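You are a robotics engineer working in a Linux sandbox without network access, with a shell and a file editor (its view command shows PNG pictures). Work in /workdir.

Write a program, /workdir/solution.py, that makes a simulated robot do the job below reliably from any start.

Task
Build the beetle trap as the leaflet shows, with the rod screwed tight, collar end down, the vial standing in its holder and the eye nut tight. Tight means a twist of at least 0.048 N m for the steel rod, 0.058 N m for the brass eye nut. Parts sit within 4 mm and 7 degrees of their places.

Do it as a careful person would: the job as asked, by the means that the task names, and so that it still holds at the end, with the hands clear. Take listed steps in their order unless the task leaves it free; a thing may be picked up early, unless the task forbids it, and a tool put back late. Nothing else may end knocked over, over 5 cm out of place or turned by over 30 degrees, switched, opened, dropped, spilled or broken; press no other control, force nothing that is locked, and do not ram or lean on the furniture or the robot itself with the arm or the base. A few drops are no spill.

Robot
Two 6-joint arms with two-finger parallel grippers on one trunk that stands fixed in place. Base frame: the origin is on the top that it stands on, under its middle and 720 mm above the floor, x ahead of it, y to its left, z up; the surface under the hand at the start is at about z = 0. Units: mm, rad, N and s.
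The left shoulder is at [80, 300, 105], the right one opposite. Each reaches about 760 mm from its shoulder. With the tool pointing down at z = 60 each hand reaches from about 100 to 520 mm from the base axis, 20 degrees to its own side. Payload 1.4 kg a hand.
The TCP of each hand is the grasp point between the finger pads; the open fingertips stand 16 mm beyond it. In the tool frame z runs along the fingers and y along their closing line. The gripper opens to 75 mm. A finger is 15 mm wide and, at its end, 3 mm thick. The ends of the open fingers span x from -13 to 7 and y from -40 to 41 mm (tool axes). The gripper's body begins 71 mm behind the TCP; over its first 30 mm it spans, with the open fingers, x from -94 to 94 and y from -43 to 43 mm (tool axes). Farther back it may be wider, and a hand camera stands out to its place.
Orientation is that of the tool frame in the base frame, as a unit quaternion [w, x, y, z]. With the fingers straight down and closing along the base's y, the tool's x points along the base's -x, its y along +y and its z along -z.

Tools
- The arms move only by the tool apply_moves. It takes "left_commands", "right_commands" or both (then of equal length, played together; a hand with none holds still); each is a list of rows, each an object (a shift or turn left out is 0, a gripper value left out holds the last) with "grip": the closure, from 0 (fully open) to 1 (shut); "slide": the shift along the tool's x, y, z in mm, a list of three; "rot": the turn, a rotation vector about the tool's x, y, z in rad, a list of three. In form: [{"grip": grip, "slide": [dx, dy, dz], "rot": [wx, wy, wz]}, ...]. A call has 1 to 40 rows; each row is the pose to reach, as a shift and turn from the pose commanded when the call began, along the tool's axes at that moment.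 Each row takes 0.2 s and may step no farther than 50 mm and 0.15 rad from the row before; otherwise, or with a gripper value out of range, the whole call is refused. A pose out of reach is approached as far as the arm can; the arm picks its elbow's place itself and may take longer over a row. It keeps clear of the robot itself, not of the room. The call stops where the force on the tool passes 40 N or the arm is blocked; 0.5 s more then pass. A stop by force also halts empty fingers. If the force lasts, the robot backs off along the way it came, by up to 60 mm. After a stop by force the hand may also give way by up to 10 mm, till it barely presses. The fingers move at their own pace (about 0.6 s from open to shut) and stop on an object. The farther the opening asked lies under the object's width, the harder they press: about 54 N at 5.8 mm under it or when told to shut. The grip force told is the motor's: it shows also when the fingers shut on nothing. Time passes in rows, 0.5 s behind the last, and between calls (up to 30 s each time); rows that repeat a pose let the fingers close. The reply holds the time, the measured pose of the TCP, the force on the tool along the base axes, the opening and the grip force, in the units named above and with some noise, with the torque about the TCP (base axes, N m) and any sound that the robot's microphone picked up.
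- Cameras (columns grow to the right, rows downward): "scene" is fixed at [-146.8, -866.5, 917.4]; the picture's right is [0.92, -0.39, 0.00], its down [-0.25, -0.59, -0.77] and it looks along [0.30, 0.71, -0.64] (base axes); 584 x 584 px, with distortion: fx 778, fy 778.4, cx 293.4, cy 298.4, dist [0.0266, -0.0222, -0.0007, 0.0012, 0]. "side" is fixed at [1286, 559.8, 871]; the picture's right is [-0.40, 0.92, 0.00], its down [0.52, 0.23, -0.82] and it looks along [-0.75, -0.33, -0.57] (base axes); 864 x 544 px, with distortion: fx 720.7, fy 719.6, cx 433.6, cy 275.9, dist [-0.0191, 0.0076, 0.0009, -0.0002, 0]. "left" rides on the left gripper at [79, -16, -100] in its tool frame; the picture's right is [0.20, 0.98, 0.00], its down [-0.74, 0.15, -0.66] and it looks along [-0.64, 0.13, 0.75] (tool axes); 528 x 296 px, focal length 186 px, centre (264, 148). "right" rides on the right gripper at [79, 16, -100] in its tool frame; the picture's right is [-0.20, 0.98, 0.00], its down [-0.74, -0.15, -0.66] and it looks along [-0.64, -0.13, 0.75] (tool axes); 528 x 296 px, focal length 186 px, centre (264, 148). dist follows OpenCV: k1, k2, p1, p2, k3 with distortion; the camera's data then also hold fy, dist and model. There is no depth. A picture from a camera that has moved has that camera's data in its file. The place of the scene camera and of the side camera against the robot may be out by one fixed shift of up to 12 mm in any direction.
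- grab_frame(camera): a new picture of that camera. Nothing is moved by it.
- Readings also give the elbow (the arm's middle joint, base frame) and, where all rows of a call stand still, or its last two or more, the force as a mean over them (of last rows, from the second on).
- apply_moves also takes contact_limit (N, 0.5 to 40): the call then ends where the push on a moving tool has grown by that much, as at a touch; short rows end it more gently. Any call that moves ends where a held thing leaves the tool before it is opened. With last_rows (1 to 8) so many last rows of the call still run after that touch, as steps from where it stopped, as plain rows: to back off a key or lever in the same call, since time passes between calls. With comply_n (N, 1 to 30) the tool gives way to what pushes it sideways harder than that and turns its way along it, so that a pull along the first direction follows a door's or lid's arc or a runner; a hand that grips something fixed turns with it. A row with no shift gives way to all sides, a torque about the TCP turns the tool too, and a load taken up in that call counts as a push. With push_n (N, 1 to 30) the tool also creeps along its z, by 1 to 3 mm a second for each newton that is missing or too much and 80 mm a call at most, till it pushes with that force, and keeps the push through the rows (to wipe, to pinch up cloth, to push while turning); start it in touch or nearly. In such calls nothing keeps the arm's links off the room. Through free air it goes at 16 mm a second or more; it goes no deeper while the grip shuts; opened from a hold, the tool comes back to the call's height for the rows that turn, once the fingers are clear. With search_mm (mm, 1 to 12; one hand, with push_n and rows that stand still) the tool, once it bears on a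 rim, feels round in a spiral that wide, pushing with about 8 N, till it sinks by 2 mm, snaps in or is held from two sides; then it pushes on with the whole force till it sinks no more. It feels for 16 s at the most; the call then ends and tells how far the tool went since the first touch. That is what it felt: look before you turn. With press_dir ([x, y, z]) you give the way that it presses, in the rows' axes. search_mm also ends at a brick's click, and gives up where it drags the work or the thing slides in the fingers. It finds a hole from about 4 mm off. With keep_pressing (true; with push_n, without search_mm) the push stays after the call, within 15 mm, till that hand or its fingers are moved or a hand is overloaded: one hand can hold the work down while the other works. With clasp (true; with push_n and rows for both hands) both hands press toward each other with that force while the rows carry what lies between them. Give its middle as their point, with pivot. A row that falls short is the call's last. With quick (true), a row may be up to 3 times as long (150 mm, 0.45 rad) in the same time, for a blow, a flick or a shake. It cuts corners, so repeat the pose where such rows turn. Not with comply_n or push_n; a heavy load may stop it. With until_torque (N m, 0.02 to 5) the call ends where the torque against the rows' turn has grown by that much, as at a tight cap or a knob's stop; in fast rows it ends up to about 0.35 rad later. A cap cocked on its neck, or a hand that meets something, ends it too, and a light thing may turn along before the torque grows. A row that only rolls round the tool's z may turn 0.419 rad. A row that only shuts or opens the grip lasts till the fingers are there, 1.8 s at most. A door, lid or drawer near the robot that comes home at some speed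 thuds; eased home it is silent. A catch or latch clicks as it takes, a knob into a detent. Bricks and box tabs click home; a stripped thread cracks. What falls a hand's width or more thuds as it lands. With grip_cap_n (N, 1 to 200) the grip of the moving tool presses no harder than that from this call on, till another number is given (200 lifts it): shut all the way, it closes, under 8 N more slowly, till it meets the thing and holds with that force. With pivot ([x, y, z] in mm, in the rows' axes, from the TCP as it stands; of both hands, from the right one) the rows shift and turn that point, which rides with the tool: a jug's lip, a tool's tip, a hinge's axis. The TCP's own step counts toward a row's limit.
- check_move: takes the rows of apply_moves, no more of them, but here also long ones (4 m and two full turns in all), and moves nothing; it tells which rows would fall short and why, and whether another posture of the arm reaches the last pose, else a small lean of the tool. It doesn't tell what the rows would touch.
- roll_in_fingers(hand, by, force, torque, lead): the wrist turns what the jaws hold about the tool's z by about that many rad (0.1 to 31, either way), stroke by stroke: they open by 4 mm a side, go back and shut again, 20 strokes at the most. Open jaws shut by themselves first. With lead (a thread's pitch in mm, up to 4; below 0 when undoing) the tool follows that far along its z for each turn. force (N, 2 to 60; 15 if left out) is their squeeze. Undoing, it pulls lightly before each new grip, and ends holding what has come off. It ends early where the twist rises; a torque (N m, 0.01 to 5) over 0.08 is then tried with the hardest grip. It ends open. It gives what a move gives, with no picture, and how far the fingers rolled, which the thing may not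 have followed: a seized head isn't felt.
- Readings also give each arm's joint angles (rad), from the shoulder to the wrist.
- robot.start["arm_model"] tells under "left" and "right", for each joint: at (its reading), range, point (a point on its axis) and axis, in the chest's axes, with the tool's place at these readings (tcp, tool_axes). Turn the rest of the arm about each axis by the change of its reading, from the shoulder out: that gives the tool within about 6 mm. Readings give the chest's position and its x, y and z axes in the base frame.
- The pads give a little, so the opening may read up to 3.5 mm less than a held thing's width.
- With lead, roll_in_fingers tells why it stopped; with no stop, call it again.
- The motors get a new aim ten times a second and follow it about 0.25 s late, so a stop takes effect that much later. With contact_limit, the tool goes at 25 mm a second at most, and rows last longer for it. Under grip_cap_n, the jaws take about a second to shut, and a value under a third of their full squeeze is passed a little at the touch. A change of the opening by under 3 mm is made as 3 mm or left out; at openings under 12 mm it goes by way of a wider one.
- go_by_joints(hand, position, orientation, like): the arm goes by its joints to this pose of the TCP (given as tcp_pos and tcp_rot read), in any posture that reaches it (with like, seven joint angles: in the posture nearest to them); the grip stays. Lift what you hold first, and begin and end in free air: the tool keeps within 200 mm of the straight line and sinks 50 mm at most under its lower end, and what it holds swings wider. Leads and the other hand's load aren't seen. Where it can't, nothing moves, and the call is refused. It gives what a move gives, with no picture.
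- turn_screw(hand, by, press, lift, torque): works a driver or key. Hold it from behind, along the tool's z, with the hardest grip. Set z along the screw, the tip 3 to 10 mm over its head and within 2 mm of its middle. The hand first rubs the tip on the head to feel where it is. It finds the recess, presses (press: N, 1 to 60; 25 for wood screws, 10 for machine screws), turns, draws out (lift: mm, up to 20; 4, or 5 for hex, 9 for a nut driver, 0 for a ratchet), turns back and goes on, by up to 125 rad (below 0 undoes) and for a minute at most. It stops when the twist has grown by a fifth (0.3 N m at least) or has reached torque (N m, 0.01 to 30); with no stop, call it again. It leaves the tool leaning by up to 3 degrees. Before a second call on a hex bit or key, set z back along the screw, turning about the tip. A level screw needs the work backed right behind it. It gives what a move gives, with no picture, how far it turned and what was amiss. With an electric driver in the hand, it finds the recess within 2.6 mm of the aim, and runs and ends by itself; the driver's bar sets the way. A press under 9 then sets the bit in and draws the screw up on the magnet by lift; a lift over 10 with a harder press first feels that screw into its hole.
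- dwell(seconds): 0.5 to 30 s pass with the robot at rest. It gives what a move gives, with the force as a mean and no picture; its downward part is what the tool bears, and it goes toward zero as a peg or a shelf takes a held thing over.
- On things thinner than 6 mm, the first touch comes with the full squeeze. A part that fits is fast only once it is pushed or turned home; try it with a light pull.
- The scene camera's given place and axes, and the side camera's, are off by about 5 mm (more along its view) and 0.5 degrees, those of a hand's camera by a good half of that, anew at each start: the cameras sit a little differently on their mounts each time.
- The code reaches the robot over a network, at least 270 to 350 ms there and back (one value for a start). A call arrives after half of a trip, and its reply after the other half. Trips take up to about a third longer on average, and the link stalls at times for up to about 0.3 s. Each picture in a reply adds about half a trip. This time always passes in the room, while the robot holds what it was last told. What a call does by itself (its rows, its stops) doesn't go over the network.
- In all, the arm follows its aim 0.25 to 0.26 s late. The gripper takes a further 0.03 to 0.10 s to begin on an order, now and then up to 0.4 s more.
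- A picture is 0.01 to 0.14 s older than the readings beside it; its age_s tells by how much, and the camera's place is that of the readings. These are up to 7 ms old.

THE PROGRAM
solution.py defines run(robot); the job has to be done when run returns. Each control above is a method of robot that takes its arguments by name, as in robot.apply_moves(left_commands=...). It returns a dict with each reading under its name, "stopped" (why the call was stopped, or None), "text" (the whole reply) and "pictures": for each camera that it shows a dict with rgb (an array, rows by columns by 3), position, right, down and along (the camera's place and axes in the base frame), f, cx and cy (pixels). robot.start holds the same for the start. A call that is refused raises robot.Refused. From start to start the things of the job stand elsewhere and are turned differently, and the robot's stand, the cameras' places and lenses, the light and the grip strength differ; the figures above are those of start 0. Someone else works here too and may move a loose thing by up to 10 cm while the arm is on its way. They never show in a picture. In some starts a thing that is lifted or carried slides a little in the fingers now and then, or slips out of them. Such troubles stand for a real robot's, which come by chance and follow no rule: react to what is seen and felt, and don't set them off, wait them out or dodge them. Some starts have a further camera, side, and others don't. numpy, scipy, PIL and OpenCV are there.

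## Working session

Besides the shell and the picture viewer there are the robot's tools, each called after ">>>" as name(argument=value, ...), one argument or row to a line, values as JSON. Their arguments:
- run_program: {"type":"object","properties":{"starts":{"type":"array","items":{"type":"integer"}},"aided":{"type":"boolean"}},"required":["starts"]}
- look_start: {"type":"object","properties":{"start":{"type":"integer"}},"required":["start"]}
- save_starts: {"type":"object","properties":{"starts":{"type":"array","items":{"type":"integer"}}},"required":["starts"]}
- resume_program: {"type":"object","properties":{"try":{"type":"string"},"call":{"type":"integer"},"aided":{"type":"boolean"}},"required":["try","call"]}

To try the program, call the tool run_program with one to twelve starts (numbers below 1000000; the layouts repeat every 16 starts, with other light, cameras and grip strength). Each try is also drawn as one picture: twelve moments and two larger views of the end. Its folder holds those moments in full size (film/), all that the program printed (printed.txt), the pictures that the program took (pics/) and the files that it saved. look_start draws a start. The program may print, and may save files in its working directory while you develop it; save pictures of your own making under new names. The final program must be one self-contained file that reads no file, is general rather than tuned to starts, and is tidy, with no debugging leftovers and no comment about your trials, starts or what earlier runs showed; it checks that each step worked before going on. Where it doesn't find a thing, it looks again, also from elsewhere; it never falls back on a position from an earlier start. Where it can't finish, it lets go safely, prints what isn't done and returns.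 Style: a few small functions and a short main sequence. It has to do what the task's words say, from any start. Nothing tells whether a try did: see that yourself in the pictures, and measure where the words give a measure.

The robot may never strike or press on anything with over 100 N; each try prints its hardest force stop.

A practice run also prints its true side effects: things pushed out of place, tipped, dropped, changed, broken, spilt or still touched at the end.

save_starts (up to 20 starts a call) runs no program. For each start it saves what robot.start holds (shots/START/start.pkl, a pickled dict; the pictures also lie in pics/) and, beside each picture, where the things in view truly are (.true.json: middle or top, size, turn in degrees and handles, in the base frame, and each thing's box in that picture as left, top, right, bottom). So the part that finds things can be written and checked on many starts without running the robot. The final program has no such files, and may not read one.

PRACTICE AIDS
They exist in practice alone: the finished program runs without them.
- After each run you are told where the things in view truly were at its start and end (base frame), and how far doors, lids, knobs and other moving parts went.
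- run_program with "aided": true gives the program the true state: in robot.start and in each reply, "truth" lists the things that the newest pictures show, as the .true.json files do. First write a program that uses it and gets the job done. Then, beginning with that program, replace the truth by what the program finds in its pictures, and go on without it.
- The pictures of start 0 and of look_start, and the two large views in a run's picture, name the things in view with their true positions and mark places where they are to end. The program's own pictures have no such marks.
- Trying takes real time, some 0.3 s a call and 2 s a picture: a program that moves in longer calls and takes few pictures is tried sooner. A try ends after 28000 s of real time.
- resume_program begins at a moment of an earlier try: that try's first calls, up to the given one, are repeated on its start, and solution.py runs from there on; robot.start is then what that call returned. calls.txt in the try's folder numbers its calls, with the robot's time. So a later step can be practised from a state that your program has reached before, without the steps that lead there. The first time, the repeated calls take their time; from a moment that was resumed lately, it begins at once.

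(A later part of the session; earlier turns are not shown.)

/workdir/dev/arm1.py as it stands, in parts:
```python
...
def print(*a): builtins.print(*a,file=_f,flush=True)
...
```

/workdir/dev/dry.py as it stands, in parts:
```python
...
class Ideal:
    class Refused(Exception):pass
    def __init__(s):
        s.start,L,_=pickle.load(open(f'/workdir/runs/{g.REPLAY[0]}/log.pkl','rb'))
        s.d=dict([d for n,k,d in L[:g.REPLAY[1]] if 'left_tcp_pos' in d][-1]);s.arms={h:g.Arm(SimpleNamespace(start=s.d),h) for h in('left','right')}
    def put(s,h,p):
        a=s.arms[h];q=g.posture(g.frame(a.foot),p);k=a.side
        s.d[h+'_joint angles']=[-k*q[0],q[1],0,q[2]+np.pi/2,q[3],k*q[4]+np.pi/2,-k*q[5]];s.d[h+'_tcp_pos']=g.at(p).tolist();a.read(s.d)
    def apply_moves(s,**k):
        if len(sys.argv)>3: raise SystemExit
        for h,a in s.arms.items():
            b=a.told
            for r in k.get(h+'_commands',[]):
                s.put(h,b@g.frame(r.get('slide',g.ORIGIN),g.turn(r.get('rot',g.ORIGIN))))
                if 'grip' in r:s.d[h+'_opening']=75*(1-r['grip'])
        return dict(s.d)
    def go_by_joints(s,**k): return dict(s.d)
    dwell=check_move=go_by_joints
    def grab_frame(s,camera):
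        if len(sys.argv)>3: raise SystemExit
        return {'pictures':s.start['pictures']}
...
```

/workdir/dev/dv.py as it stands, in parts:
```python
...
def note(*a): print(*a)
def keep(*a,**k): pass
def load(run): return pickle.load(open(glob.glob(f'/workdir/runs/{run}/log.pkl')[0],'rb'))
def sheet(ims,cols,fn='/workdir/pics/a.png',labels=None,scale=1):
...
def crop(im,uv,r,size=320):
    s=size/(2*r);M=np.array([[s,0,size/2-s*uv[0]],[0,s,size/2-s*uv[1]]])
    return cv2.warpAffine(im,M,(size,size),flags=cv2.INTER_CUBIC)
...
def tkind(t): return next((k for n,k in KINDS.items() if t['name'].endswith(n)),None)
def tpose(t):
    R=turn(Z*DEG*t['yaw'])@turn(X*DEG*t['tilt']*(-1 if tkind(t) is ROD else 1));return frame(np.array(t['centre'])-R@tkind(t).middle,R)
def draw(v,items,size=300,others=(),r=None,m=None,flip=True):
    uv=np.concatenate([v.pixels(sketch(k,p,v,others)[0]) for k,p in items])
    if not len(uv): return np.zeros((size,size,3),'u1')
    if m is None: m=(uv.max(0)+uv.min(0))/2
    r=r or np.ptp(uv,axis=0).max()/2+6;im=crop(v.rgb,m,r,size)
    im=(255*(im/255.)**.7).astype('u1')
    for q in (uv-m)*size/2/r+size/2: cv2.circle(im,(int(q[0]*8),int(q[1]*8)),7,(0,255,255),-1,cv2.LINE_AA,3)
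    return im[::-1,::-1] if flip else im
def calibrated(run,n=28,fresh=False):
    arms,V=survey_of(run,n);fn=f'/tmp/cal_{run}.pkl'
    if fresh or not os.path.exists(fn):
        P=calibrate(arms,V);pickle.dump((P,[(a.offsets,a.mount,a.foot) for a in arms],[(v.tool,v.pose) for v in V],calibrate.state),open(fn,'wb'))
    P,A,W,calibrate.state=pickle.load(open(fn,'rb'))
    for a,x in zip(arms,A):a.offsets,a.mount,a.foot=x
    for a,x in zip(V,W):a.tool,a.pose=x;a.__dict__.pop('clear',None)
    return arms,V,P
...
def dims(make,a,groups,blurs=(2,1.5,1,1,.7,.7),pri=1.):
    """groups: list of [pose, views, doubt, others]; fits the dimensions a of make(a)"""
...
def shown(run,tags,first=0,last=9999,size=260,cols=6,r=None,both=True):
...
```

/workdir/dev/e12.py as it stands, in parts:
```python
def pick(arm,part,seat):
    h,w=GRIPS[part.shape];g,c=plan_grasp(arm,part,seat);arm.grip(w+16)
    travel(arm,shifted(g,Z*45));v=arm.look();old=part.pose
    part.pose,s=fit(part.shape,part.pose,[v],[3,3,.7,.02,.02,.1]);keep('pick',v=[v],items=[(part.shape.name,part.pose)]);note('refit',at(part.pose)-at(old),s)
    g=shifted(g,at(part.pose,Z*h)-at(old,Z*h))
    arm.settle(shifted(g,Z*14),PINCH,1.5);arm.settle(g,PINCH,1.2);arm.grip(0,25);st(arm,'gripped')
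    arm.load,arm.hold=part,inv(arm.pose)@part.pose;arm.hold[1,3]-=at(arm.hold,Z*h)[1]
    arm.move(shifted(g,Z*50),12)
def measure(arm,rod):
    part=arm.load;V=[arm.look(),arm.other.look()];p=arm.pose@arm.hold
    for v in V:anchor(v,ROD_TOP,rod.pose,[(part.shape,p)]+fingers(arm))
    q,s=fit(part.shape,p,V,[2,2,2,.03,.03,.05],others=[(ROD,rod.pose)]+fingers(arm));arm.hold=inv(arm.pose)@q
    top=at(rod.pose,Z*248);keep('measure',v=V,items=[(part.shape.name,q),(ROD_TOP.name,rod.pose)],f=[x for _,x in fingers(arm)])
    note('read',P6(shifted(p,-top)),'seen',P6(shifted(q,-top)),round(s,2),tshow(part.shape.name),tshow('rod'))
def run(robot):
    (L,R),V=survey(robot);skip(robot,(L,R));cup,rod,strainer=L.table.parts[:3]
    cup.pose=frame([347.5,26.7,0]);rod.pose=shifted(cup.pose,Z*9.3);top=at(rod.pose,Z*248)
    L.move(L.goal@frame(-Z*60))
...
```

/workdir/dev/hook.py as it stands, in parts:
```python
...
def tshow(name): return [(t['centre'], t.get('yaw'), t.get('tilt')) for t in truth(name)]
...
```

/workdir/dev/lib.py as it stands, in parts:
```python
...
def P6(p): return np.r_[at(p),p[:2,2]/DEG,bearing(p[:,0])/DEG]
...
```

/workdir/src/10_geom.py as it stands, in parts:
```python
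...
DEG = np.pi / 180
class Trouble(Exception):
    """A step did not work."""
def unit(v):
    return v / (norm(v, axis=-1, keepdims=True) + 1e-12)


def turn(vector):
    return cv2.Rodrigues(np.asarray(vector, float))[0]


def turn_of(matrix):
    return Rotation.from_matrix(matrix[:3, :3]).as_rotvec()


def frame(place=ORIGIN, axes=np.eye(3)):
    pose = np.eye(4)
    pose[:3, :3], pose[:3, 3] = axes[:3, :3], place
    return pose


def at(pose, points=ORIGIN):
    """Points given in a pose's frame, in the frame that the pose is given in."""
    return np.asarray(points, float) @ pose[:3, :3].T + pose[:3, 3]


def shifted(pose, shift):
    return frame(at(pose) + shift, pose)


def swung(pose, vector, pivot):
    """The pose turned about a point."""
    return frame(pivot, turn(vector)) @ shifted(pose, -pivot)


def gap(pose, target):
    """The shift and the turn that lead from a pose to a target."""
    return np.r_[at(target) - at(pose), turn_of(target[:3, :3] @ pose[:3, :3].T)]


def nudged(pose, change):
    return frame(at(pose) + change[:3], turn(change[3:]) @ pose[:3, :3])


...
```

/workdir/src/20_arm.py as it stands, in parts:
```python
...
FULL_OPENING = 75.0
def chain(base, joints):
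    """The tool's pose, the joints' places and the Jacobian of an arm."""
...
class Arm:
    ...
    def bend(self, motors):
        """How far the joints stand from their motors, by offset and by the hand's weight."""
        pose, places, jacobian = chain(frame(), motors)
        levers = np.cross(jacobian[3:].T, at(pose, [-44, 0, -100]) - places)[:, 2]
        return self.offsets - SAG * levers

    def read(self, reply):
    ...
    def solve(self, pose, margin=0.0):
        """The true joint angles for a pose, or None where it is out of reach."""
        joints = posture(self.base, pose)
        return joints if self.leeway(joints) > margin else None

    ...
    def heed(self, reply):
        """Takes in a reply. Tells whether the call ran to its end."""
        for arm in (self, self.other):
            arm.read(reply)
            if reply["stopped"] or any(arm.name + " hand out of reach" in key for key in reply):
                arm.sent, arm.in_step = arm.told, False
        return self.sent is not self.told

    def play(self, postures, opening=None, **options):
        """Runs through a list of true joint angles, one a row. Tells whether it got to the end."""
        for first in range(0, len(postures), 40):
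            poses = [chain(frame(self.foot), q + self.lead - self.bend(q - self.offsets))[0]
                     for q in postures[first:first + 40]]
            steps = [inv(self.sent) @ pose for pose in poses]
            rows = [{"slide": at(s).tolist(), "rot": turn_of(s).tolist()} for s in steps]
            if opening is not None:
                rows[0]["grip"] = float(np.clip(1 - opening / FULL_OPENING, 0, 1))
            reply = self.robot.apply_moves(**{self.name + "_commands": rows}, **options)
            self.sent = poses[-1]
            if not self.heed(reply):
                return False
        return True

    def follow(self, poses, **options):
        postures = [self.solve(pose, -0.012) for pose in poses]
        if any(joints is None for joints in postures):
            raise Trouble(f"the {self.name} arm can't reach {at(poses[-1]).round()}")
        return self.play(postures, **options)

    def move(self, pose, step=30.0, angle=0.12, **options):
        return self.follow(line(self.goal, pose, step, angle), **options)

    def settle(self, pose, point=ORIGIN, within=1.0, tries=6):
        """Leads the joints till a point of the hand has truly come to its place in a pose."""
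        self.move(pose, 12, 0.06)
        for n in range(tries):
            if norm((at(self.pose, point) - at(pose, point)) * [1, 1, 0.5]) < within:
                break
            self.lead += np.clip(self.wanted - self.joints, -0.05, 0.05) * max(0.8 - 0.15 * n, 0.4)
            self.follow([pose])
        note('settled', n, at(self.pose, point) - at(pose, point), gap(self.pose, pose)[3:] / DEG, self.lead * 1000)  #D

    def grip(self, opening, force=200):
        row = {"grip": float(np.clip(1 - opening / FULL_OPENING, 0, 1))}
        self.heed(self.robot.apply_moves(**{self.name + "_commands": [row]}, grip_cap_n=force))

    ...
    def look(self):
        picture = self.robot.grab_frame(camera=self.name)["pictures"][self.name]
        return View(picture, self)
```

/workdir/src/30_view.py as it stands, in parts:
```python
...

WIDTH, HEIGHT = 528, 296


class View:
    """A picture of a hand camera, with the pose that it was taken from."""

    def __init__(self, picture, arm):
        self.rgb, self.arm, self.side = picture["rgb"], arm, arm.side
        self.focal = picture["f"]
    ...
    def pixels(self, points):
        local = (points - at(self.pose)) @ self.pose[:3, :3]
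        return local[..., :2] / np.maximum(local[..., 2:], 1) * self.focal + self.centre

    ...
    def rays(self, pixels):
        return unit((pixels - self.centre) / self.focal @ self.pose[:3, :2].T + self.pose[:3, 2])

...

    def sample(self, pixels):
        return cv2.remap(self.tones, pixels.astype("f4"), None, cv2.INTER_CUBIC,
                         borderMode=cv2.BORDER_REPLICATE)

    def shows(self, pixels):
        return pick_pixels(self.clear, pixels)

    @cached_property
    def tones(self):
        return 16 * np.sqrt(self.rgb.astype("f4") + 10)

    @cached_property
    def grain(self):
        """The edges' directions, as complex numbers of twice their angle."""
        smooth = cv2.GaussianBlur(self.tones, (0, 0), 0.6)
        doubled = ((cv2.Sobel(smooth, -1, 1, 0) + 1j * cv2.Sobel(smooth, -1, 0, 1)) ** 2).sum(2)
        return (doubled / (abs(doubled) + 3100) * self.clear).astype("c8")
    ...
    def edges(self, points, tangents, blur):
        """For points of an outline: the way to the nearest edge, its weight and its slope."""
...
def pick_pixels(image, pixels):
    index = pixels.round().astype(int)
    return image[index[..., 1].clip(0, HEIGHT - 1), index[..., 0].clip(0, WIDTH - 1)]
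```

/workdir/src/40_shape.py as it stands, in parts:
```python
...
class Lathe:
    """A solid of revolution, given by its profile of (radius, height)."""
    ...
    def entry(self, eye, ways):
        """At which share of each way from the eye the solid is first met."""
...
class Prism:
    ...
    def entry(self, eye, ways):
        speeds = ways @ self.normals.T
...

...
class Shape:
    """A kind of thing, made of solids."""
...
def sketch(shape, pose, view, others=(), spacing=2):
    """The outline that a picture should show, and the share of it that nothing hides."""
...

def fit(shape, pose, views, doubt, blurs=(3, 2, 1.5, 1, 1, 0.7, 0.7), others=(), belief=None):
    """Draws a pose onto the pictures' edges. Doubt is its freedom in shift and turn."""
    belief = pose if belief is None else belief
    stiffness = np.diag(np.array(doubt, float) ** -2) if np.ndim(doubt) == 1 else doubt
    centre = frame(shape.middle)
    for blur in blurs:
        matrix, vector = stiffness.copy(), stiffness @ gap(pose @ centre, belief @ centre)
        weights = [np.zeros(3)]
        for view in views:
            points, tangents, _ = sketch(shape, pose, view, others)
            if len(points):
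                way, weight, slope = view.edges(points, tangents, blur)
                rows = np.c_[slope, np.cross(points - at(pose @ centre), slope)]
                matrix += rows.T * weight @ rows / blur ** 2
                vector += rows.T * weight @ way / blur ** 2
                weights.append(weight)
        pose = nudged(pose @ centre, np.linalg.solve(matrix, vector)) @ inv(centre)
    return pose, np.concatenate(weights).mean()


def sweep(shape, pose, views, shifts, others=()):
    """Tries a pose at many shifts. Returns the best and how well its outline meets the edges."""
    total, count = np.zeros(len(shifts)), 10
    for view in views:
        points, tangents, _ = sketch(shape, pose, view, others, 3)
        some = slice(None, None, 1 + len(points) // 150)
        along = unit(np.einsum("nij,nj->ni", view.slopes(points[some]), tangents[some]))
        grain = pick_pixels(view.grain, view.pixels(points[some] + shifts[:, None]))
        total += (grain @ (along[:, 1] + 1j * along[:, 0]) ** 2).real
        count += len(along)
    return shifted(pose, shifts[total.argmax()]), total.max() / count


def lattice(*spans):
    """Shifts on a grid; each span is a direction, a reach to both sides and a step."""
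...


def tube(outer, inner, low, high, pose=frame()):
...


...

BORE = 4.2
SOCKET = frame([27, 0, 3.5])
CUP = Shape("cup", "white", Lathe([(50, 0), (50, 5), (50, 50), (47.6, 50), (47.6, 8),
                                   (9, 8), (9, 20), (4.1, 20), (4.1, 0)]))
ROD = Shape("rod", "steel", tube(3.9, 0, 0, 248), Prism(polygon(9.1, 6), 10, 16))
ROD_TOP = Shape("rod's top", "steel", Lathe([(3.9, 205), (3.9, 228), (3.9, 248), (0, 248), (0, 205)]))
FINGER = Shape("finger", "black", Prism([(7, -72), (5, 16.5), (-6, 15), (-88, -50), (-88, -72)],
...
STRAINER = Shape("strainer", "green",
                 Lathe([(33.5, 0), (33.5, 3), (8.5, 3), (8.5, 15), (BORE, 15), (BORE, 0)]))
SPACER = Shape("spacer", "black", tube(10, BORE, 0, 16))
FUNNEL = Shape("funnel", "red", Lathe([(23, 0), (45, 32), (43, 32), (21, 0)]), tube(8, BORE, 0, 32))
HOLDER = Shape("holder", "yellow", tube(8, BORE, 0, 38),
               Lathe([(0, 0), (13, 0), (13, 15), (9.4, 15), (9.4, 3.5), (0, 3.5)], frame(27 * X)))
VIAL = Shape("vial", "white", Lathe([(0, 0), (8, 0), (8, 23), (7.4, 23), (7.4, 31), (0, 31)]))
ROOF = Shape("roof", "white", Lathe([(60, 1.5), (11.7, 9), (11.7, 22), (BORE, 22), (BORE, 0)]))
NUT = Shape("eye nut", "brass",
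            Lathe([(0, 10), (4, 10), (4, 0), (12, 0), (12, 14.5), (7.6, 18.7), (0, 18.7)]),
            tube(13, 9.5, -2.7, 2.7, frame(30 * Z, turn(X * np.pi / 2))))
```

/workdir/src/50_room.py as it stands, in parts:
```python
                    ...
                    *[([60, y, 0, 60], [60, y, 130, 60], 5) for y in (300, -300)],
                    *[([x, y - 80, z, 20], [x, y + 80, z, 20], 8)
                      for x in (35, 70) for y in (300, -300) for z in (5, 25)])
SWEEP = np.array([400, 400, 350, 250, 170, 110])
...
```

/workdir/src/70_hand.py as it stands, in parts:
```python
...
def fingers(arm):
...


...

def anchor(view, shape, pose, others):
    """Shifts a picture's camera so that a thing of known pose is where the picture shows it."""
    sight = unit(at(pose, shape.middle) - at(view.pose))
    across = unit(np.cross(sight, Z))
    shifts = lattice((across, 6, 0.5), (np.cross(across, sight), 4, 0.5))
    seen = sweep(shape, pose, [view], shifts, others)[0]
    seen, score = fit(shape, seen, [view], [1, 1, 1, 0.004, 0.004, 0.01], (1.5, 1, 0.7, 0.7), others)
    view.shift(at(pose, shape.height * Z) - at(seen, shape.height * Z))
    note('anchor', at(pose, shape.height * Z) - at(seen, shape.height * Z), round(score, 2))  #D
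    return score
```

View /workdir/pics/a.png

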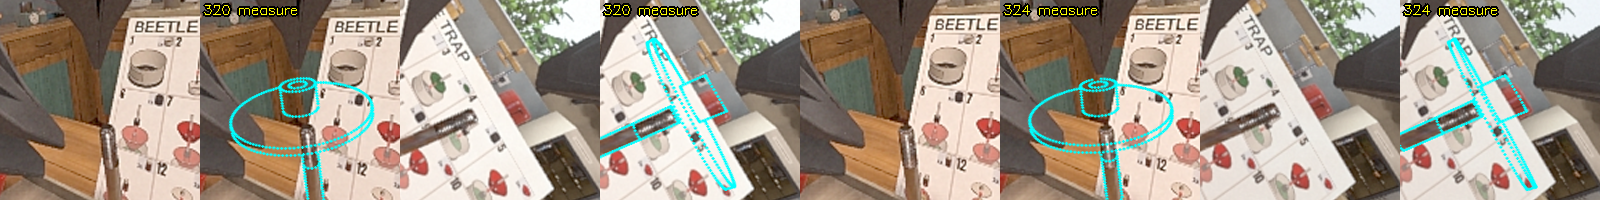

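```bash
cd /workdir && python3 - <<'E'
s=open('src/50_room.py').read()
s=s.replace("([x, y - 80, z, 20], [x, y + 80, z, 20], 8)","([x, y - 92, z, 20], [x, y + 92, z, 20], 9)").replace("for x in (35, 70)","for x in (25, 55, 85)")
open('src/50_room.py','w').write(s)
s=open('src/40_shape.py').read()
s=s.replace("tube(3.9, 0, 0, 248)","tube(3.5, 0, 0, 248)").replace("BORE = 4.2","BORE = 4.0")
s=s.replace('''Lathe([(3.9, 205), (3.9, 228), (3.9, 248), (0, 248), (0, 205)]))''','''
                Lathe([(3.5, 195), (3.5, 228), (3.5, 247), (2.6, 248), (0, 248), (0, 195)]))''').replace('"steel", \n','"steel",\n')
s=s.replace("(33.5, 3), (8.5, 3), (8.5, 15)","(33.5, 2.8), (8.7, 3.7), (8.7, 15)")
open('src/40_shape.py','w').write(s)
s=open('src/20_arm.py').read()
a=s.index("    def play");b=s.index("    def follow")
s=s[:a]+'''    def rows(self, postures):
        """The robot's rows for a list of true joint angles, and the pose that they end at."""
        poses = [chain(frame(self.foot), q + self.lead - self.bend(q - self.offsets))[0]
                 for q in postures]
        steps = [inv(self.sent) @ pose for pose in poses]
        return [{"slide": at(s).tolist(), "rot": turn_of(s).tolist()} for s in steps], poses[-1]

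    def allows(self, postures):
        reply = self.robot.check_move(**{self.name + "_commands": self.rows(postures)[0]})
        return "short" not in reply["text"]

    def play(self, postures, opening=None, **options):
        """Runs through a list of true joint angles, one a row. Tells whether it got to the end."""
        for first in range(0, len(postures), 40):
            rows, last = self.rows(postures[first:first + 40])
            if opening is not None:
                rows[0]["grip"] = float(np.clip(1 - opening / FULL_OPENING, 0, 1))
            reply = self.robot.apply_moves(**{self.name + "_commands": rows}, **options)
            self.sent = last
            if not self.heed(reply):
                return False
        return True

'''+s[b:]
s=s.replace('''        self.move(pose, 12, 0.06)
''','''        if not self.move(pose, 12, 0.06):
            raise Trouble(f"the {self.name} arm was stopped near {at(pose).round()}")
''')
open('src/20_arm.py','w').write(s)
s=open('src/70_hand.py').read()
a=s.index("def anchor")
s=s[:a]+'''def spot(view, shape, pose, others, slant=0.004, reach=6):
    """Where one picture shows a thing that is known to within some millimetres."""
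    sight = unit(at(pose, shape.middle) - at(view.pose))
    across = unit(np.cross(sight, Z))
    shifts = lattice((across, reach, 0.5), (np.cross(across, sight), reach * 0.7, 0.5))
    pose = sweep(shape, pose, [view], shifts, others)[0]
    return fit(shape, pose, [view], [1, 1, 1, slant, slant, 0.05], (2, 1.5, 1, 0.7, 0.7), others)
'''
open('src/70_hand.py','w').write(s)
s=open('dev/e12.py').read()
a=s.index("def measure");b=s.index("def run")
s=s[:a]+'''def measure(arm,rod):
    part=arm.load;p=arm.pose@arm.hold;top=at(rod.pose,Z*248);A=[X*.15,Y*.15,Z];B=[[0,0]]*3
    for v in (arm.look(),arm.other.look()):
        r,s1=spot(v,ROD_TOP,rod.pose,[(part.shape,p)]+fingers(arm));q,s2=spot(v,part.shape,p,[(ROD,rod.pose)]+fingers(arm),.03,4)
        n=unit(np.cross(top-at(v.pose),Z));A+=[n];B+=[[n@(at(q)-at(p)-at(r,Z*248)+top),n@(q[:3,2]-p[:3,2])]]
        keep('measure',v=[v],items=[(part.shape.name,q),(ROD_TOP.name,r)],f=[x for _,x in fingers(arm)]);note('  view',v.arm.name,np.array([s1,s2,n@(at(r,Z*248)-top),n@(at(q)-at(p)),B[-1][1]/DEG]))
    d,t=np.linalg.lstsq(np.array(A),np.array(B),rcond=None)[0].T;q=nudged(p,np.r_[d,np.cross(Z,t)]);arm.hold=inv(arm.pose)@q
    note('read',P6(shifted(p,-top)),'seen',P6(shifted(q,-top)),[t for t in tshow(part.shape.name) if t[0][2]>200],tshow('rod'))
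'''+s[b:]
s=s.replace("arm.grip(w+16)\n","arm.grip(w+16)\n").replace("v=arm.look();old","assert arm.allows([arm.solve(g)]);v=arm.look();old")
open('dev/e12.py','w').write(s)
E
./mk e12.py 016_start1 292; sed -i 's/dwell=check_move=go_by_joints/dwell=go_by_joints\n    def check_move(s,**k): return {"text":""}/' dev/dry.py; ./py dev/dry.py | grep -E "grasp|Error|line"
```

```text
[294] grasp strainer right [64.   39.94] 0.21669926874736953
```

>>> resume_program(
  try="016_start1",
  call=292,
  aided=true,
)

```text
start 1: the program ran to its end; ended at 584 s after 42 calls; force stops 0; side effects: none; picture: runs/020_start1/film.png
truly, at the start (base frame, mm): white collecting cup middle [360.0, 29.0, 25.0], turned 40.0 degrees; green strainer middle [123.0, -45.0, 8.0], turned 21.0 degrees; black spacer middle [243.0, -95.0, 8.0], turned -92.0 degrees; red funnel middle [194.0, 405.0, 16.0], turned -119.0 degrees; black spacer middle [374.0, -77.0, 8.0], turned -56.0 degrees; red funnel middle [365.0, 252.0, 24.0], turned -90.0 degrees; black spacer middle [223.0, -345.0, 16.0], turned 66.0 degrees; red funnel middle [448.0, 393.0, 21.0], turned -102.0 degrees; yellow lure holder middle [526.0, -397.0, 19.0], turned -46.0 degrees; brown lure vial middle [261.0, -379.0, 16.0], turned 85.0 degrees; white rain roof middle [427.0, -278.0, 19.0], turned 179.0 degrees; steel rod middle [367.0, 171.0, 24.0], turned -90.0 degrees; brass eye nut middle [486.0, -37.0, 9.0], turned 161.0 degrees; funnel board middle [365.0, 260.0, 15.0], turned -90.0 degrees; roof board middle [365.0, -230.0, 15.0], turned -90.0 degrees; beetle trap leaflet middle [616.0, 15.0, 133.0], turned -90.0 degrees
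truly, at the end (base frame, mm): white collecting cup middle [347.0, 27.0, 25.0], turned -164.0 degrees; green strainer middle [348.0, 27.0, 33.0], turned -8.0 degrees; black spacer middle [243.0, -95.0, 8.0], turned -92.0 degrees; red funnel middle [194.0, 405.0, 16.0], turned -119.0 degrees; black spacer middle [374.0, -77.0, 8.0], turned -56.0 degrees; red funnel middle [365.0, 252.0, 24.0], turned -90.0 degrees; black spacer middle [223.0, -345.0, 16.0], turned 66.0 degrees; red funnel middle [448.0, 393.0, 21.0], turned -102.0 degrees; yellow lure holder middle [526.0, -397.0, 19.0], turned -46.0 degrees; brown lure vial middle [261.0, -379.0, 16.0], turned 85.0 degrees; white rain roof middle [427.0, -278.0, 19.0], turned 179.0 degrees; steel rod middle [347.0, 27.0, 133.0], turned 9.0 degrees; brass eye nut middle [486.0, -37.0, 9.0], turned 161.0 degrees; funnel board middle [365.0, 260.0, 15.0], turned -90.0 degrees; beetle trap leaflet middle [616.0, 15.0, 133.0], turned -90.0 degrees; roof board middle [365.0, -230.0, 15.0], turned -90.0 degrees
```

```bash
cd /workdir && cat runs/020_start1/out.txt | cut -c1-200; ./py -c "
from dv import *
shown('020_start1','measure',cols=8,size=200)"
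```

```text
[293] vantage 0.7 [ 27.61   5.98 149.68 -31.18  69.47 -35.27] 29.00868727631294
[293] route 24 3
[294] grasp strainer right [64.   39.94] 0.21669926874736953
[295] route 24 3
[298] refit [-1.76 -2.04  2.42] 0.6496136898681866
[299] settled 0 [-0.55  0.31 -0.18] [-0.1   0.17 -0.22] [0. 0. 0. 0. 0. 0.]
[301] settled 1 [-0.83 -0.47 -1.09] [ 0.14  0.15 -0.1 ] [-4.74  5.56 -3.72 -1.09  2.65  0.58]
[302] gripped [118.28 -51.32  21.61] lag [ 0.62 -0.61  1.28  0.08  0.15 -0.05] F [0.  2.9 0. ] T [0.01, 0.0, -0.03] open 16.4 25.4
[303] route 24 3
[304] vantage 0.4 [ 28.38   6.13 133.49 -21.67  53.58 -51.  ] 22.04474604318208
[304] route 24 3
[309] settled 3 [ 0.47 -0.28 -0.06] [-0.23 -0.14 -0.09] [-14.21  10.89 -18.6    5.65  14.96  -7.84]
[311]   view right [ 0.7   0.44 -0.05 -0.14  0.74]
[311]   view left [ 0.78  0.52  0.62 -0.71 -0.03]
[311] read [ 0.47 -0.28  6.94  0.14 -0.23  5.62] seen [ 1.49  0.77  6.94  0.98 -0.44  5.63] [([349.0, 27.0, 270.0], -12.0, 5)] [([347.0, 27.0, 133.0], 9.0, 0)]
[322] settled 9 [-0.54  0.42  0.96] [-0.08  0.24 -0.11] [-3.72  2.48 -9.54 -1.91  2.04  1.25]
[324]   view right [0.79 0.48 0.34 0.96 0.12]
[324]   view left [0.73 0.41 0.28 0.34 0.14]
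[324] read [-0.54  0.42  3.96 -0.24 -0.08  5.63] seen [ 0.09  0.18  3.96 -0.22 -0.22  5.63] [([346.0, 28.0, 267.0], -12.0, 5)] [([347.0, 27.0, 133.0], 9.0, 0)]
[325] settled 0 [0.09 0.19 1.06] [-0.23  0.24 -0.12] [-3.72  2.48 -9.54 -1.91  2.04  1.25]
[326] -1 [0.41 0.58 1.12] [2.5 1.4 1.6]
[327] -5 [ 0.57  0.04 -2.59] [6.5 6.7 8.1]
[328] -10 [ 0.3   0.55 -8.14] [ 1.3 -0.2  2.4]
[329] -15 [  0.11   0.15 -14.09] [2.2 1.9 2.2]
[331] [([347.0, 27.0, 249.0], -12.0, 5)] [([347.0, 27.0, 133.0], 9.0, 0)]
[332]   reply apply_moves 581.9 {'heard': 'thud'}
[334] [([348.0, 27.0, 33.0], -8.0, 0)] [([347.0, 27.0, 133.0], 9.0, 0)]
[334] real 67 cpu 10
```

View /workdir/pics/a.png

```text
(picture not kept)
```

```bash
cd /workdir && ./py - <<'E'
from dv import *
import collections
S=collections.defaultdict(collections.Counter);I=[]
for s in range(12):
    arms,V,P=calibrated(f'007_start{s}')
    for t in V[0].truth:
        if t['tilt'] in(0,90):S[t['name']][tuple(t['size'])]+=1
    if s in(0,2,5,6,8,9):
        t0=time.time();G=np.dstack([*np.mgrid[680:0:-2.5,680:-720:-2.5],np.full((272,560),10.)]);C=[]
        for v in V:
            px=v.pixels(G);c=cv2.remap(v.rgb,px.astype('f4'),None,cv2.INTER_LINEAR).astype('f4');d=norm(G-at(v.pose),axis=2);c[~v.shows(px)|(d>450)|((G-at(v.pose))@v.pose[:3,2]<20)]=np.nan;C.append(c)
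        I.append((255*(np.nan_to_num(np.nanmedian(C,0))/255)**.7).astype('u1'));print(time.time()-t0)
for k,v in S.items():print(k,dict(v))
sheet(I,3)
E
```

```text
1.0496695041656494
0.8754956722259521
0.8731541633605957
0.8730051517486572
0.8732032775878906
1.013155460357666
white collecting cup {(102.0, 102.0, 50.0): 12}
black spacer {(20.0, 17.0, 16.0): 36}
red funnel {(94.0, 90.0, 32.0): 29}
yellow lure holder {(48.0, 26.0, 38.0): 10}
brown lure vial {(18.0, 18.0, 31.0): 12}
white rain roof {(126.0, 120.0, 22.0): 12}
steel rod {(18.0, 18.0, 248.0): 12}
funnel board {(240.0, 310.0, 30.0): 12}
roof board {(240.0, 310.0, 30.0): 12}
beetle trap leaflet {(420.0, 193.0, 265.0): 12}
green strainer {(70.0, 67.0, 15.0): 11}
brass eye nut {(28.0, 24.0, 43.0): 1}<stdin>:12: RuntimeWarning: All-NaN slice encountered
```

View /workdir/pics/a.png

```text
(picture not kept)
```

```bash
cd /workdir && cat > /tmp/a.py <<'E'
from dv import *
import collections
G=collections.defaultdict(list)
for s in (1,2,3,4,5,6,7,8,10,11):
    arms,V,P=calibrated(f'007_start{s}')
    for t in V[-1].truth:
        k=tkind(t)
        if k is None or t['tilt'] or t not in V[0].truth:continue
        p=tpose(t);c=at(p,k.middle);W=sorted([v for v in V if v.shows(v.pixels(at(p,k.skin))).mean()>.9 and norm(at(v.pose)-c)<290],key=lambda v:norm(at(v.pose)-c))[:4]
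        if k is HOLDER and len(W)>1: p=max([fit(k,swung(p,Z*a,c),W,[1,1,1,.01,.01,.05]) for a in(0,np.pi)],key=lambda x:x[1])[0]
        if len(W)>1:G[k.name].append([p,W,[.5,.5,.3,.003,.003,.1],[]])
T={'spacer':(lambda a:[tube(a[0],a[1],0,a[2])],[8.8,4,16]),
'strainer':(lambda a:[Lathe([(a[0],0),(a[0],a[1]),(a[2],a[3]),(a[2],a[5]),(a[4],a[5]),(a[4],0)])],[33.5,3,8.5,4,4,15]),
'funnel':(lambda a:[Lathe([(a[0],a[6]),(a[1],a[2]),(a[3],a[2]),(a[0]-2,a[6])]),tube(a[4],4,0,a[5])],[23,45,32,43,8,32,0]),
'roof':(lambda a:[Lathe([(a[0],a[5]),(a[0],a[1]),(a[2],a[3]),(a[2],a[4]),(4,a[4]),(4,0)])],[60,3,11.7,9,22,0]),
'vial':(lambda a:[Lathe([(0,0),(a[0],0),(a[0],a[1]),(a[2],a[1]),(a[2],a[3]),(0,a[3])])],[8,23,7.4,31]),
'holder':(lambda a:[tube(a[0],4,0,a[1]),Lathe([(0,0),(a[2],0),(a[2],a[3]),(a[4],a[3]),(a[4],a[5]),(0,a[5])],frame(a[6]*X))],[8,38,13,15,9.4,3.5,27])}
I=[]
for n,(f,a) in T.items():
    mk=lambda a:Shape(n,'',*f(a));g=G[n][:9];a=dims(mk,a,g,(1.5,1,1,.7));print(n,len(g),a,flush=True)
    b=sorted([(norm(at(v.pose)-at(x[0])),i,j) for i,x in enumerate(g) for j,v in enumerate(x[1])])[0];x=g[b[1]];v=x[1][b[2]];S=mk(a)
    uv=v.pixels(at(x[0],S.skin));m=(uv.max(0)+uv.min(0))/2;r=np.ptp(uv,axis=0).max()/2+6
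    I.append((crop(v.rgb,m,r,260)[::-1,::-1],draw(v,[(S,x[0])],260,(),r,m)))
sheet([i[0] for i in I]+[i[1] for i in I],6)
E
time ./py /tmp/a.py
```

```text
spacer 9 [ 9.8   4.   15.48]
strainer 2 [33.2   4.39  8.87  4.21  3.66 15.6 ]
funnel 9 [23.25 44.67 31.26 44.41  7.87 31.03 -0.41]
roof 5 [62.24  2.19 11.81  8.1  20.94  2.09]
vial 6 [ 7.67 22.33  7.64 30.22]
holder 3 [ 8.09 36.85 12.86 14.    9.16  3.51 27.13]
real	0m5.449s
user	0m4.926s
sys	0m0.419s
```

View /workdir/pics/a.png

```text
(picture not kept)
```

```bash
cd /workdir && python3 - <<'E'
s=open('src/40_shape.py').read()
a=s.index("def fit(");b=s.index("def sweep")
s=s[:a]+'''def fit(shape, pose, views, doubt, blurs=(3, 2, 1.5, 1, 0.7, 0.7), others=(), belief=None):
    """Draws a pose onto the pictures' edges. Doubt is its freedom in shift and turn.

    Each camera may slip a little, too. Returns the pose and how well its outline meets the edges.
    """
    centre = frame(shape.middle)
    belief = (pose if belief is None else belief) @ centre
    slips = np.zeros((len(views), 3))
    stiffness = np.r_[doubt, np.full(slips.size, 0.7)] ** -2
    for blur in blurs:
        matrix = np.diag(stiffness)
        vector = stiffness * np.r_[gap(pose @ centre, belief), -slips.ravel()]
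        weights = [np.zeros(3)]
        for n, view in enumerate(views):
            points, tangents, _ = sketch(shape, pose, view, others)
            if len(points):
                way, weight, slope = view.edges(points + slips[n], tangents, blur)
                rows = np.c_[slope, np.cross(points - at(pose @ centre), slope),
                             np.kron(np.eye(len(views))[n], slope)]
                weighted = rows.T * weight / blur ** 2 / (1 + len(points) / 100)
                matrix += weighted @ rows
                vector += weighted @ way
                weights.append(weight)
        change = np.linalg.solve(matrix, vector)
        pose = nudged(pose @ centre, change[:6]) @ inv(centre)
        slips += change[6:].reshape(-1, 3)
    return pose, np.concatenate(weights).mean()


'''+s[b:]
s=s.replace("Lathe([(60, 1.5), (11.7, 9)","Lathe([(62, 2.5), (11.7, 9)")
open('src/40_shape.py','w').write(s)
E
cat > /tmp/a.py <<'E'
from dv import *
import collections
D=collections.defaultdict(list)
def inside(k,p,v):
    uv=v.pixels(at(p,k.skin));lo,hi=uv.min(0),uv.max(0);g=np.mgrid[0:1:16j,0:1:16j].reshape(2,-1).T*(hi-lo)+lo
    eye=at(inv(p),at(v.pose));P=at(inv(p),at(v.pose)+v.rays(g));e=k.entry(eye,P);m=np.isfinite(e)&v.shows(g);return g[m],eye+(P[m]-eye)*e[m,None]
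for s in range(1,12):
    arms,V,P=calibrated(f'007_start{s}');Ly=[t for v in V for t in v.truth if 'leaflet' in t['name']][0]['centre'][1]
    wood=lattice((X,180,10),(Y,100,10))+[330,Ly,0];board=np.r_[lattice((X,130,10),(Y,100,10))+[360,Ly+245,8],lattice((X,130,10),(Y,100,10))+[360,Ly-245,8]]
    for side in(1,-1):
        W=[v for v in V if v.side==side];C=collections.defaultdict(list)
        for v in W:
            im=np.log(cv2.GaussianBlur(v.rgb.astype('f4'),(0,0),.8)+8)
            for n,G in(('wood',wood),('board',board)):
                px=v.pixels(G);m=v.shows(px)&(norm(G-at(v.pose),axis=1)<450)
                if m.sum()>80:C[n].append(np.median(pick_pixels(im,px[m]),0))
            for t in v.truth:
                k=tkind(t)
                if k is None or k is ROD or norm(at(v.pose)-t['centre'])>400 or (t['tilt'] and k is not NUT):continue
                g,P=inside(k,tpose(t),v)
                if k is NUT:g=v.pixels(np.array(t['centre'])+lattice((X,4,2),(Y,4,2)));g=g[v.shows(g)]
                if k is VIAL:
                    if (P[:,2]<20).sum()>20:C['glass'].append(np.median(pick_pixels(im,g[P[:,2]<20]),0))
                    g=g[P[:,2]>24]
                if k is CUP:g=g[P[:,2]>22]
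                if len(g)>20:C[k.name].append(np.median(pick_pixels(im,g),0))
        ref=np.median(C['board'],0);D['ref'].append(ref)
        for n in C:D[n]+=list(C[n]-ref)
M=np.array([[1,-1,0],[0,1,-1],[1/3,1/3,1/3]])
for n,c in D.items():
    f=np.array(c)@M.T;print(f'{n:9}',len(f),*np.percentile(f,[2,15,50,85,98],axis=0).T)
E
./py /tmp/a.py
```

```text
ref       22 [0.14 0.15 0.21 0.29 0.34] [0.19 0.2  0.22 0.26 0.28] [4.63 4.73 4.91 5.   5.11]
wood      171 [0.08 0.15 0.24 0.29 0.33] [0.21 0.27 0.33 0.37 0.39] [-0.59 -0.46 -0.33 -0.16 -0.03]
board     230 [-0.1  -0.05 -0.    0.05  0.21] [-0.06 -0.02 -0.    0.01  0.03] [-0.36 -0.14 -0.    0.11  0.29]
cup       112 [-0.18 -0.12 -0.06 -0.03  0.  ] [-0.14 -0.12 -0.08 -0.06 -0.05] [-0.24 -0.09  0.04  0.16  0.4 ]
funnel    141 [1.02 1.11 1.24 1.34 1.43] [-0.04  0.01  0.07  0.12  0.19] [-1.1  -0.88 -0.75 -0.61 -0.46]
spacer    174 [-0.1  -0.04  0.02  0.11  0.16] [-0.15 -0.12 -0.05  0.03  0.14] [-1.48 -1.25 -1.03 -0.71 -0.51]
strainer  50 [-0.78 -0.74 -0.67 -0.58 -0.45] [0.24 0.33 0.37 0.4  0.42] [-0.82 -0.73 -0.5  -0.28 -0.12]
eye nut   46 [0.08 0.12 0.22 0.32 0.41] [0.18 0.37 0.53 0.68 0.82] [-1.81 -1.24 -0.84 -0.63 -0.43]
holder    35 [0.05 0.11 0.17 0.23 0.25] [0.71 0.82 1.15 1.33 1.45] [-1.07 -0.78 -0.56 -0.41 -0.18]
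vial      35 [-0.18 -0.15 -0.14 -0.08 -0.03] [-0.22 -0.19 -0.15 -0.12 -0.08] [0.24 0.37 0.48 0.56 0.59]
roof      87 [-0.17 -0.15 -0.09 -0.03  0.  ] [-0.19 -0.12 -0.1  -0.07 -0.05] [0.11 0.31 0.47 0.53 0.66]
glass     31 [0.17 0.24 0.35 0.46 0.54] [0.04 0.08 0.24 0.54 0.6 ] [-1.46 -1.18 -0.99 -0.52 -0.26]
```

```bash
cd /workdir && python3 - <<'E'
s=open('src/30_view.py').read()
s=s.replace('''WIDTH, HEIGHT = 528, 296
''','''WIDTH, HEIGHT = 528, 296
TINTS = np.array([[1, 0, -1], [-1, 2, -1], [1 / 3, 1 / 3, 1 / 3]], "f4")
COLOURS = {  # the ranges of warmth, greenness and lightness
    "red": ([1.0, -2.0, 3.0], [2.6, -0.7, 5.2]), "green": ([-0.3, 0.6, 3.3], [0.6, 1.5, 5.3]),
    "yellow": ([1.1, 0.75, 3.6], [2.8, 1.9, 5.3]), "brass": ([1.0, 0.35, 3.2], [1.9, 0.75, 4.8]),
    "black": ([-0.2, -0.2, 2.4], [0.6, 0.1, 4.1]), "white": ([-0.2, -0.1, 5.15], [0.35, 0.1, 5.7]),
    "grey": ([0.15, -0.1, 4.4], [0.6, 0.1, 5.2]), "pale": ([0, -0.2, 3.2], [0.5, 0.1, 5.5])}
''')
s=s.replace('''    @cached_property
    def tones''','''    def likeness(self, colour, pixels):
        """How well pixels have a colour, from 0 to 1."""
        tints = pick_pixels(self.tints, pixels)
        excess = (tints - np.clip(tints, *np.float32(COLOURS[colour]))) / np.float32([0.15, 0.1, 0.2])
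        return np.exp(-(excess ** 2).sum(-1))

    @cached_property
    def tints(self):
        return np.log(cv2.GaussianBlur(self.rgb.astype("f4"), (0, 0), 0.7) + 8) @ TINTS.T

    @cached_property
    def tones''')
open('src/30_view.py','w').write(s)
E
cat > /tmp/a.py <<'E'
from dv import *
CELL=3
GRID=np.dstack([*np.mgrid[20:660:CELL,-720:700:CELL],np.zeros((214,474))])
def votes(V,col,G):
    tot,cnt=np.zeros((2,)+G.shape[:2])
    for v in V:
        px=v.pixels(G);w=v.shows(px)*np.clip(1.2-norm(G-at(v.pose),axis=2)/500,0,1)**2;m=w>0
        tot[m]+=w[m]*v.likeness(col,px[m]);cnt+=w
    return tot/(cnt+.1)
SP={CUP:('pale',[30],45),FUNNEL:('red',[22],36),STRAINER:('green',[4],32),HOLDER:('yellow',[9],18),SPACER:('black',[10],9),VIAL:('white',[9,28],7),ROOF:('white',[6],56),NUT:('brass',[10],13)}
R={k.name:[] for k in SP};I=[]
for s in range(12):
    arms,V,P=calibrated(f'007_start{s}');Ly=[t for v in V for t in v.truth if 'leaflet' in t['name']][0]['centre'][1];t0=time.time()
    T=load(f'007_start{s}')[0]['truth'];T=max([T]+[v.truth for v in V],key=len)
    G=GRID+Z*8*((abs(GRID[...,:1]-365)<155)&(abs(abs(GRID[...,1:2]-Ly)-245)<120))
    for k,(col,hs,r) in SP.items():
        M=np.max([(lambda m:cv2.GaussianBlur(m,(0,0),r*.5/CELL)-cv2.GaussianBlur(m,(0,0),r*1.3/CELL))(votes(V,col,G+Z*h)) for h in hs],0)
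        pk=(M==ndimage.maximum_filter(M,int(2*r/CELL)+1))&(M>.01);o=np.argsort(-M[pk]);C=GRID[pk][o];m=M[pk][o]
        for t in T:
            if tkind(t) is k:
                d=norm((C-t['centre'])[:,:2],axis=1);i=np.flatnonzero(d<22);R[k.name].append(f'{i[0]}:{m[i[0]]:.2f}/{d[i[0]]:.0f}' if len(i) else f'MISS{s}')
print(time.time()-t0)
for k,v in R.items():print(k,*v)
E
./py /tmp/a.py
```

```text
2.161229133605957
cup 1:0.38/14 1:0.36/21 MISS2 1:0.37/10 1:0.36/20 5:0.31/15 1:0.39/14 1:0.39/12 2:0.35/13 1:0.39/15 6:0.30/18 1:0.41/22
funnel 2:0.48/19 0:0.50/21 1:0.49/14 2:0.45/19 1:0.46/22 0:0.49/9 2:0.46/19 1:0.47/18 MISS2 2:0.44/18 1:0.50/14 0:0.52/19 1:0.47/17 0:0.51/12 2:0.45/3 2:0.48/22 1:0.50/20 0:0.50/18 2:0.43/18 1:0.46/22 0:0.52/18 1:0.47/13 2:0.47/21 MISS7 2:0.46/17 0:0.51/17 1:0.51/18 MISS9 2:0.43/9 MISS9 MISS10 1:0.47/18 0:0.47/21 2:0.44/19 1:0.45/19 MISS11
strainer 0:0.55/2 0:0.55/2 0:0.52/1 0:0.54/4 0:0.55/1 0:0.57/1 0:0.56/1 0:0.51/9 0:0.42/7 0:0.48/4 0:0.53/1 0:0.56/2
holder 0:0.40/11 0:0.47/2 0:0.47/6 0:0.43/13 0:0.42/7 0:0.33/15 0:0.44/3 0:0.41/12 0:0.40/6 1:0.18/19 0:0.39/8 0:0.41/7
spacer 2:0.39/3 0:0.41/1 1:0.40/1 2:0.40/1 0:0.42/1 1:0.42/6 1:0.38/2 2:0.34/6 0:0.42/4 0:0.44/4 1:0.35/3 7:0.22/7 0:0.47/4 1:0.45/4 2:0.41/1 1:0.42/4 0:0.46/1 2:0.34/6 2:0.38/4 0:0.50/2 1:0.39/2 0:0.46/4 2:0.43/2 1:0.43/3 0:0.48/8 1:0.43/1 2:0.39/7 1:0.39/2 2:0.32/7 0:0.44/9 1:0.50/2 0:0.52/1 2:0.41/3 0:0.46/4 1:0.46/3 5:0.27/2
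vial 0:0.38/0 0:0.53/2 0:0.47/2 0:0.38/4 31:0.20/3 0:0.50/1 0:0.47/16 0:0.35/3 0:0.38/5 0:0.40/7 0:0.39/0 0:0.56/2
roof 0:0.42/5 0:0.46/4 0:0.44/8 0:0.43/18 2:0.37/6 0:0.39/4 0:0.47/3 0:0.44/4 0:0.40/7 MISS9 0:0.40/11 0:0.41/7
eye nut 1:0.24/6 0:0.43/8 0:0.36/12 0:0.24/8 0:0.53/13 0:0.43/10 0:0.45/10 0:0.52/11 0:0.50/10 0:0.25/9 0:0.36/6 0:0.46/11
```

```bash
cd /workdir && cat > /tmp/a.py <<'E'
from dv import *
C=[]
for s in range(12):
    arms,V,P=calibrated(f'007_start{s}');t=[t for v in V for t in v.truth if tkind(t) is NUT][0];c=np.array(t['centre'])
    C+=sorted([(((c-at(v.pose))@v.pose[:3,2]),s,v,c) for v in V if v.shows(v.pixels(c+lattice((X,18,18),(Y,18,18)))).all()],key=lambda x:x[0])[:2]
C.sort(key=lambda x:x[0]);C=C[:10]+[c for c in C if c[1]==5]
sheet([(255*(crop(v.rgb,v.pixels(c),186*30/d,260)/255.)**.65).astype('u1')[::-1,::-1] for d,s,v,c in C],6,labels=[f'{s} {d:.0f}' for d,s,v,c in C])
E
./py /tmp/a.py
```

```text
(no output)
```

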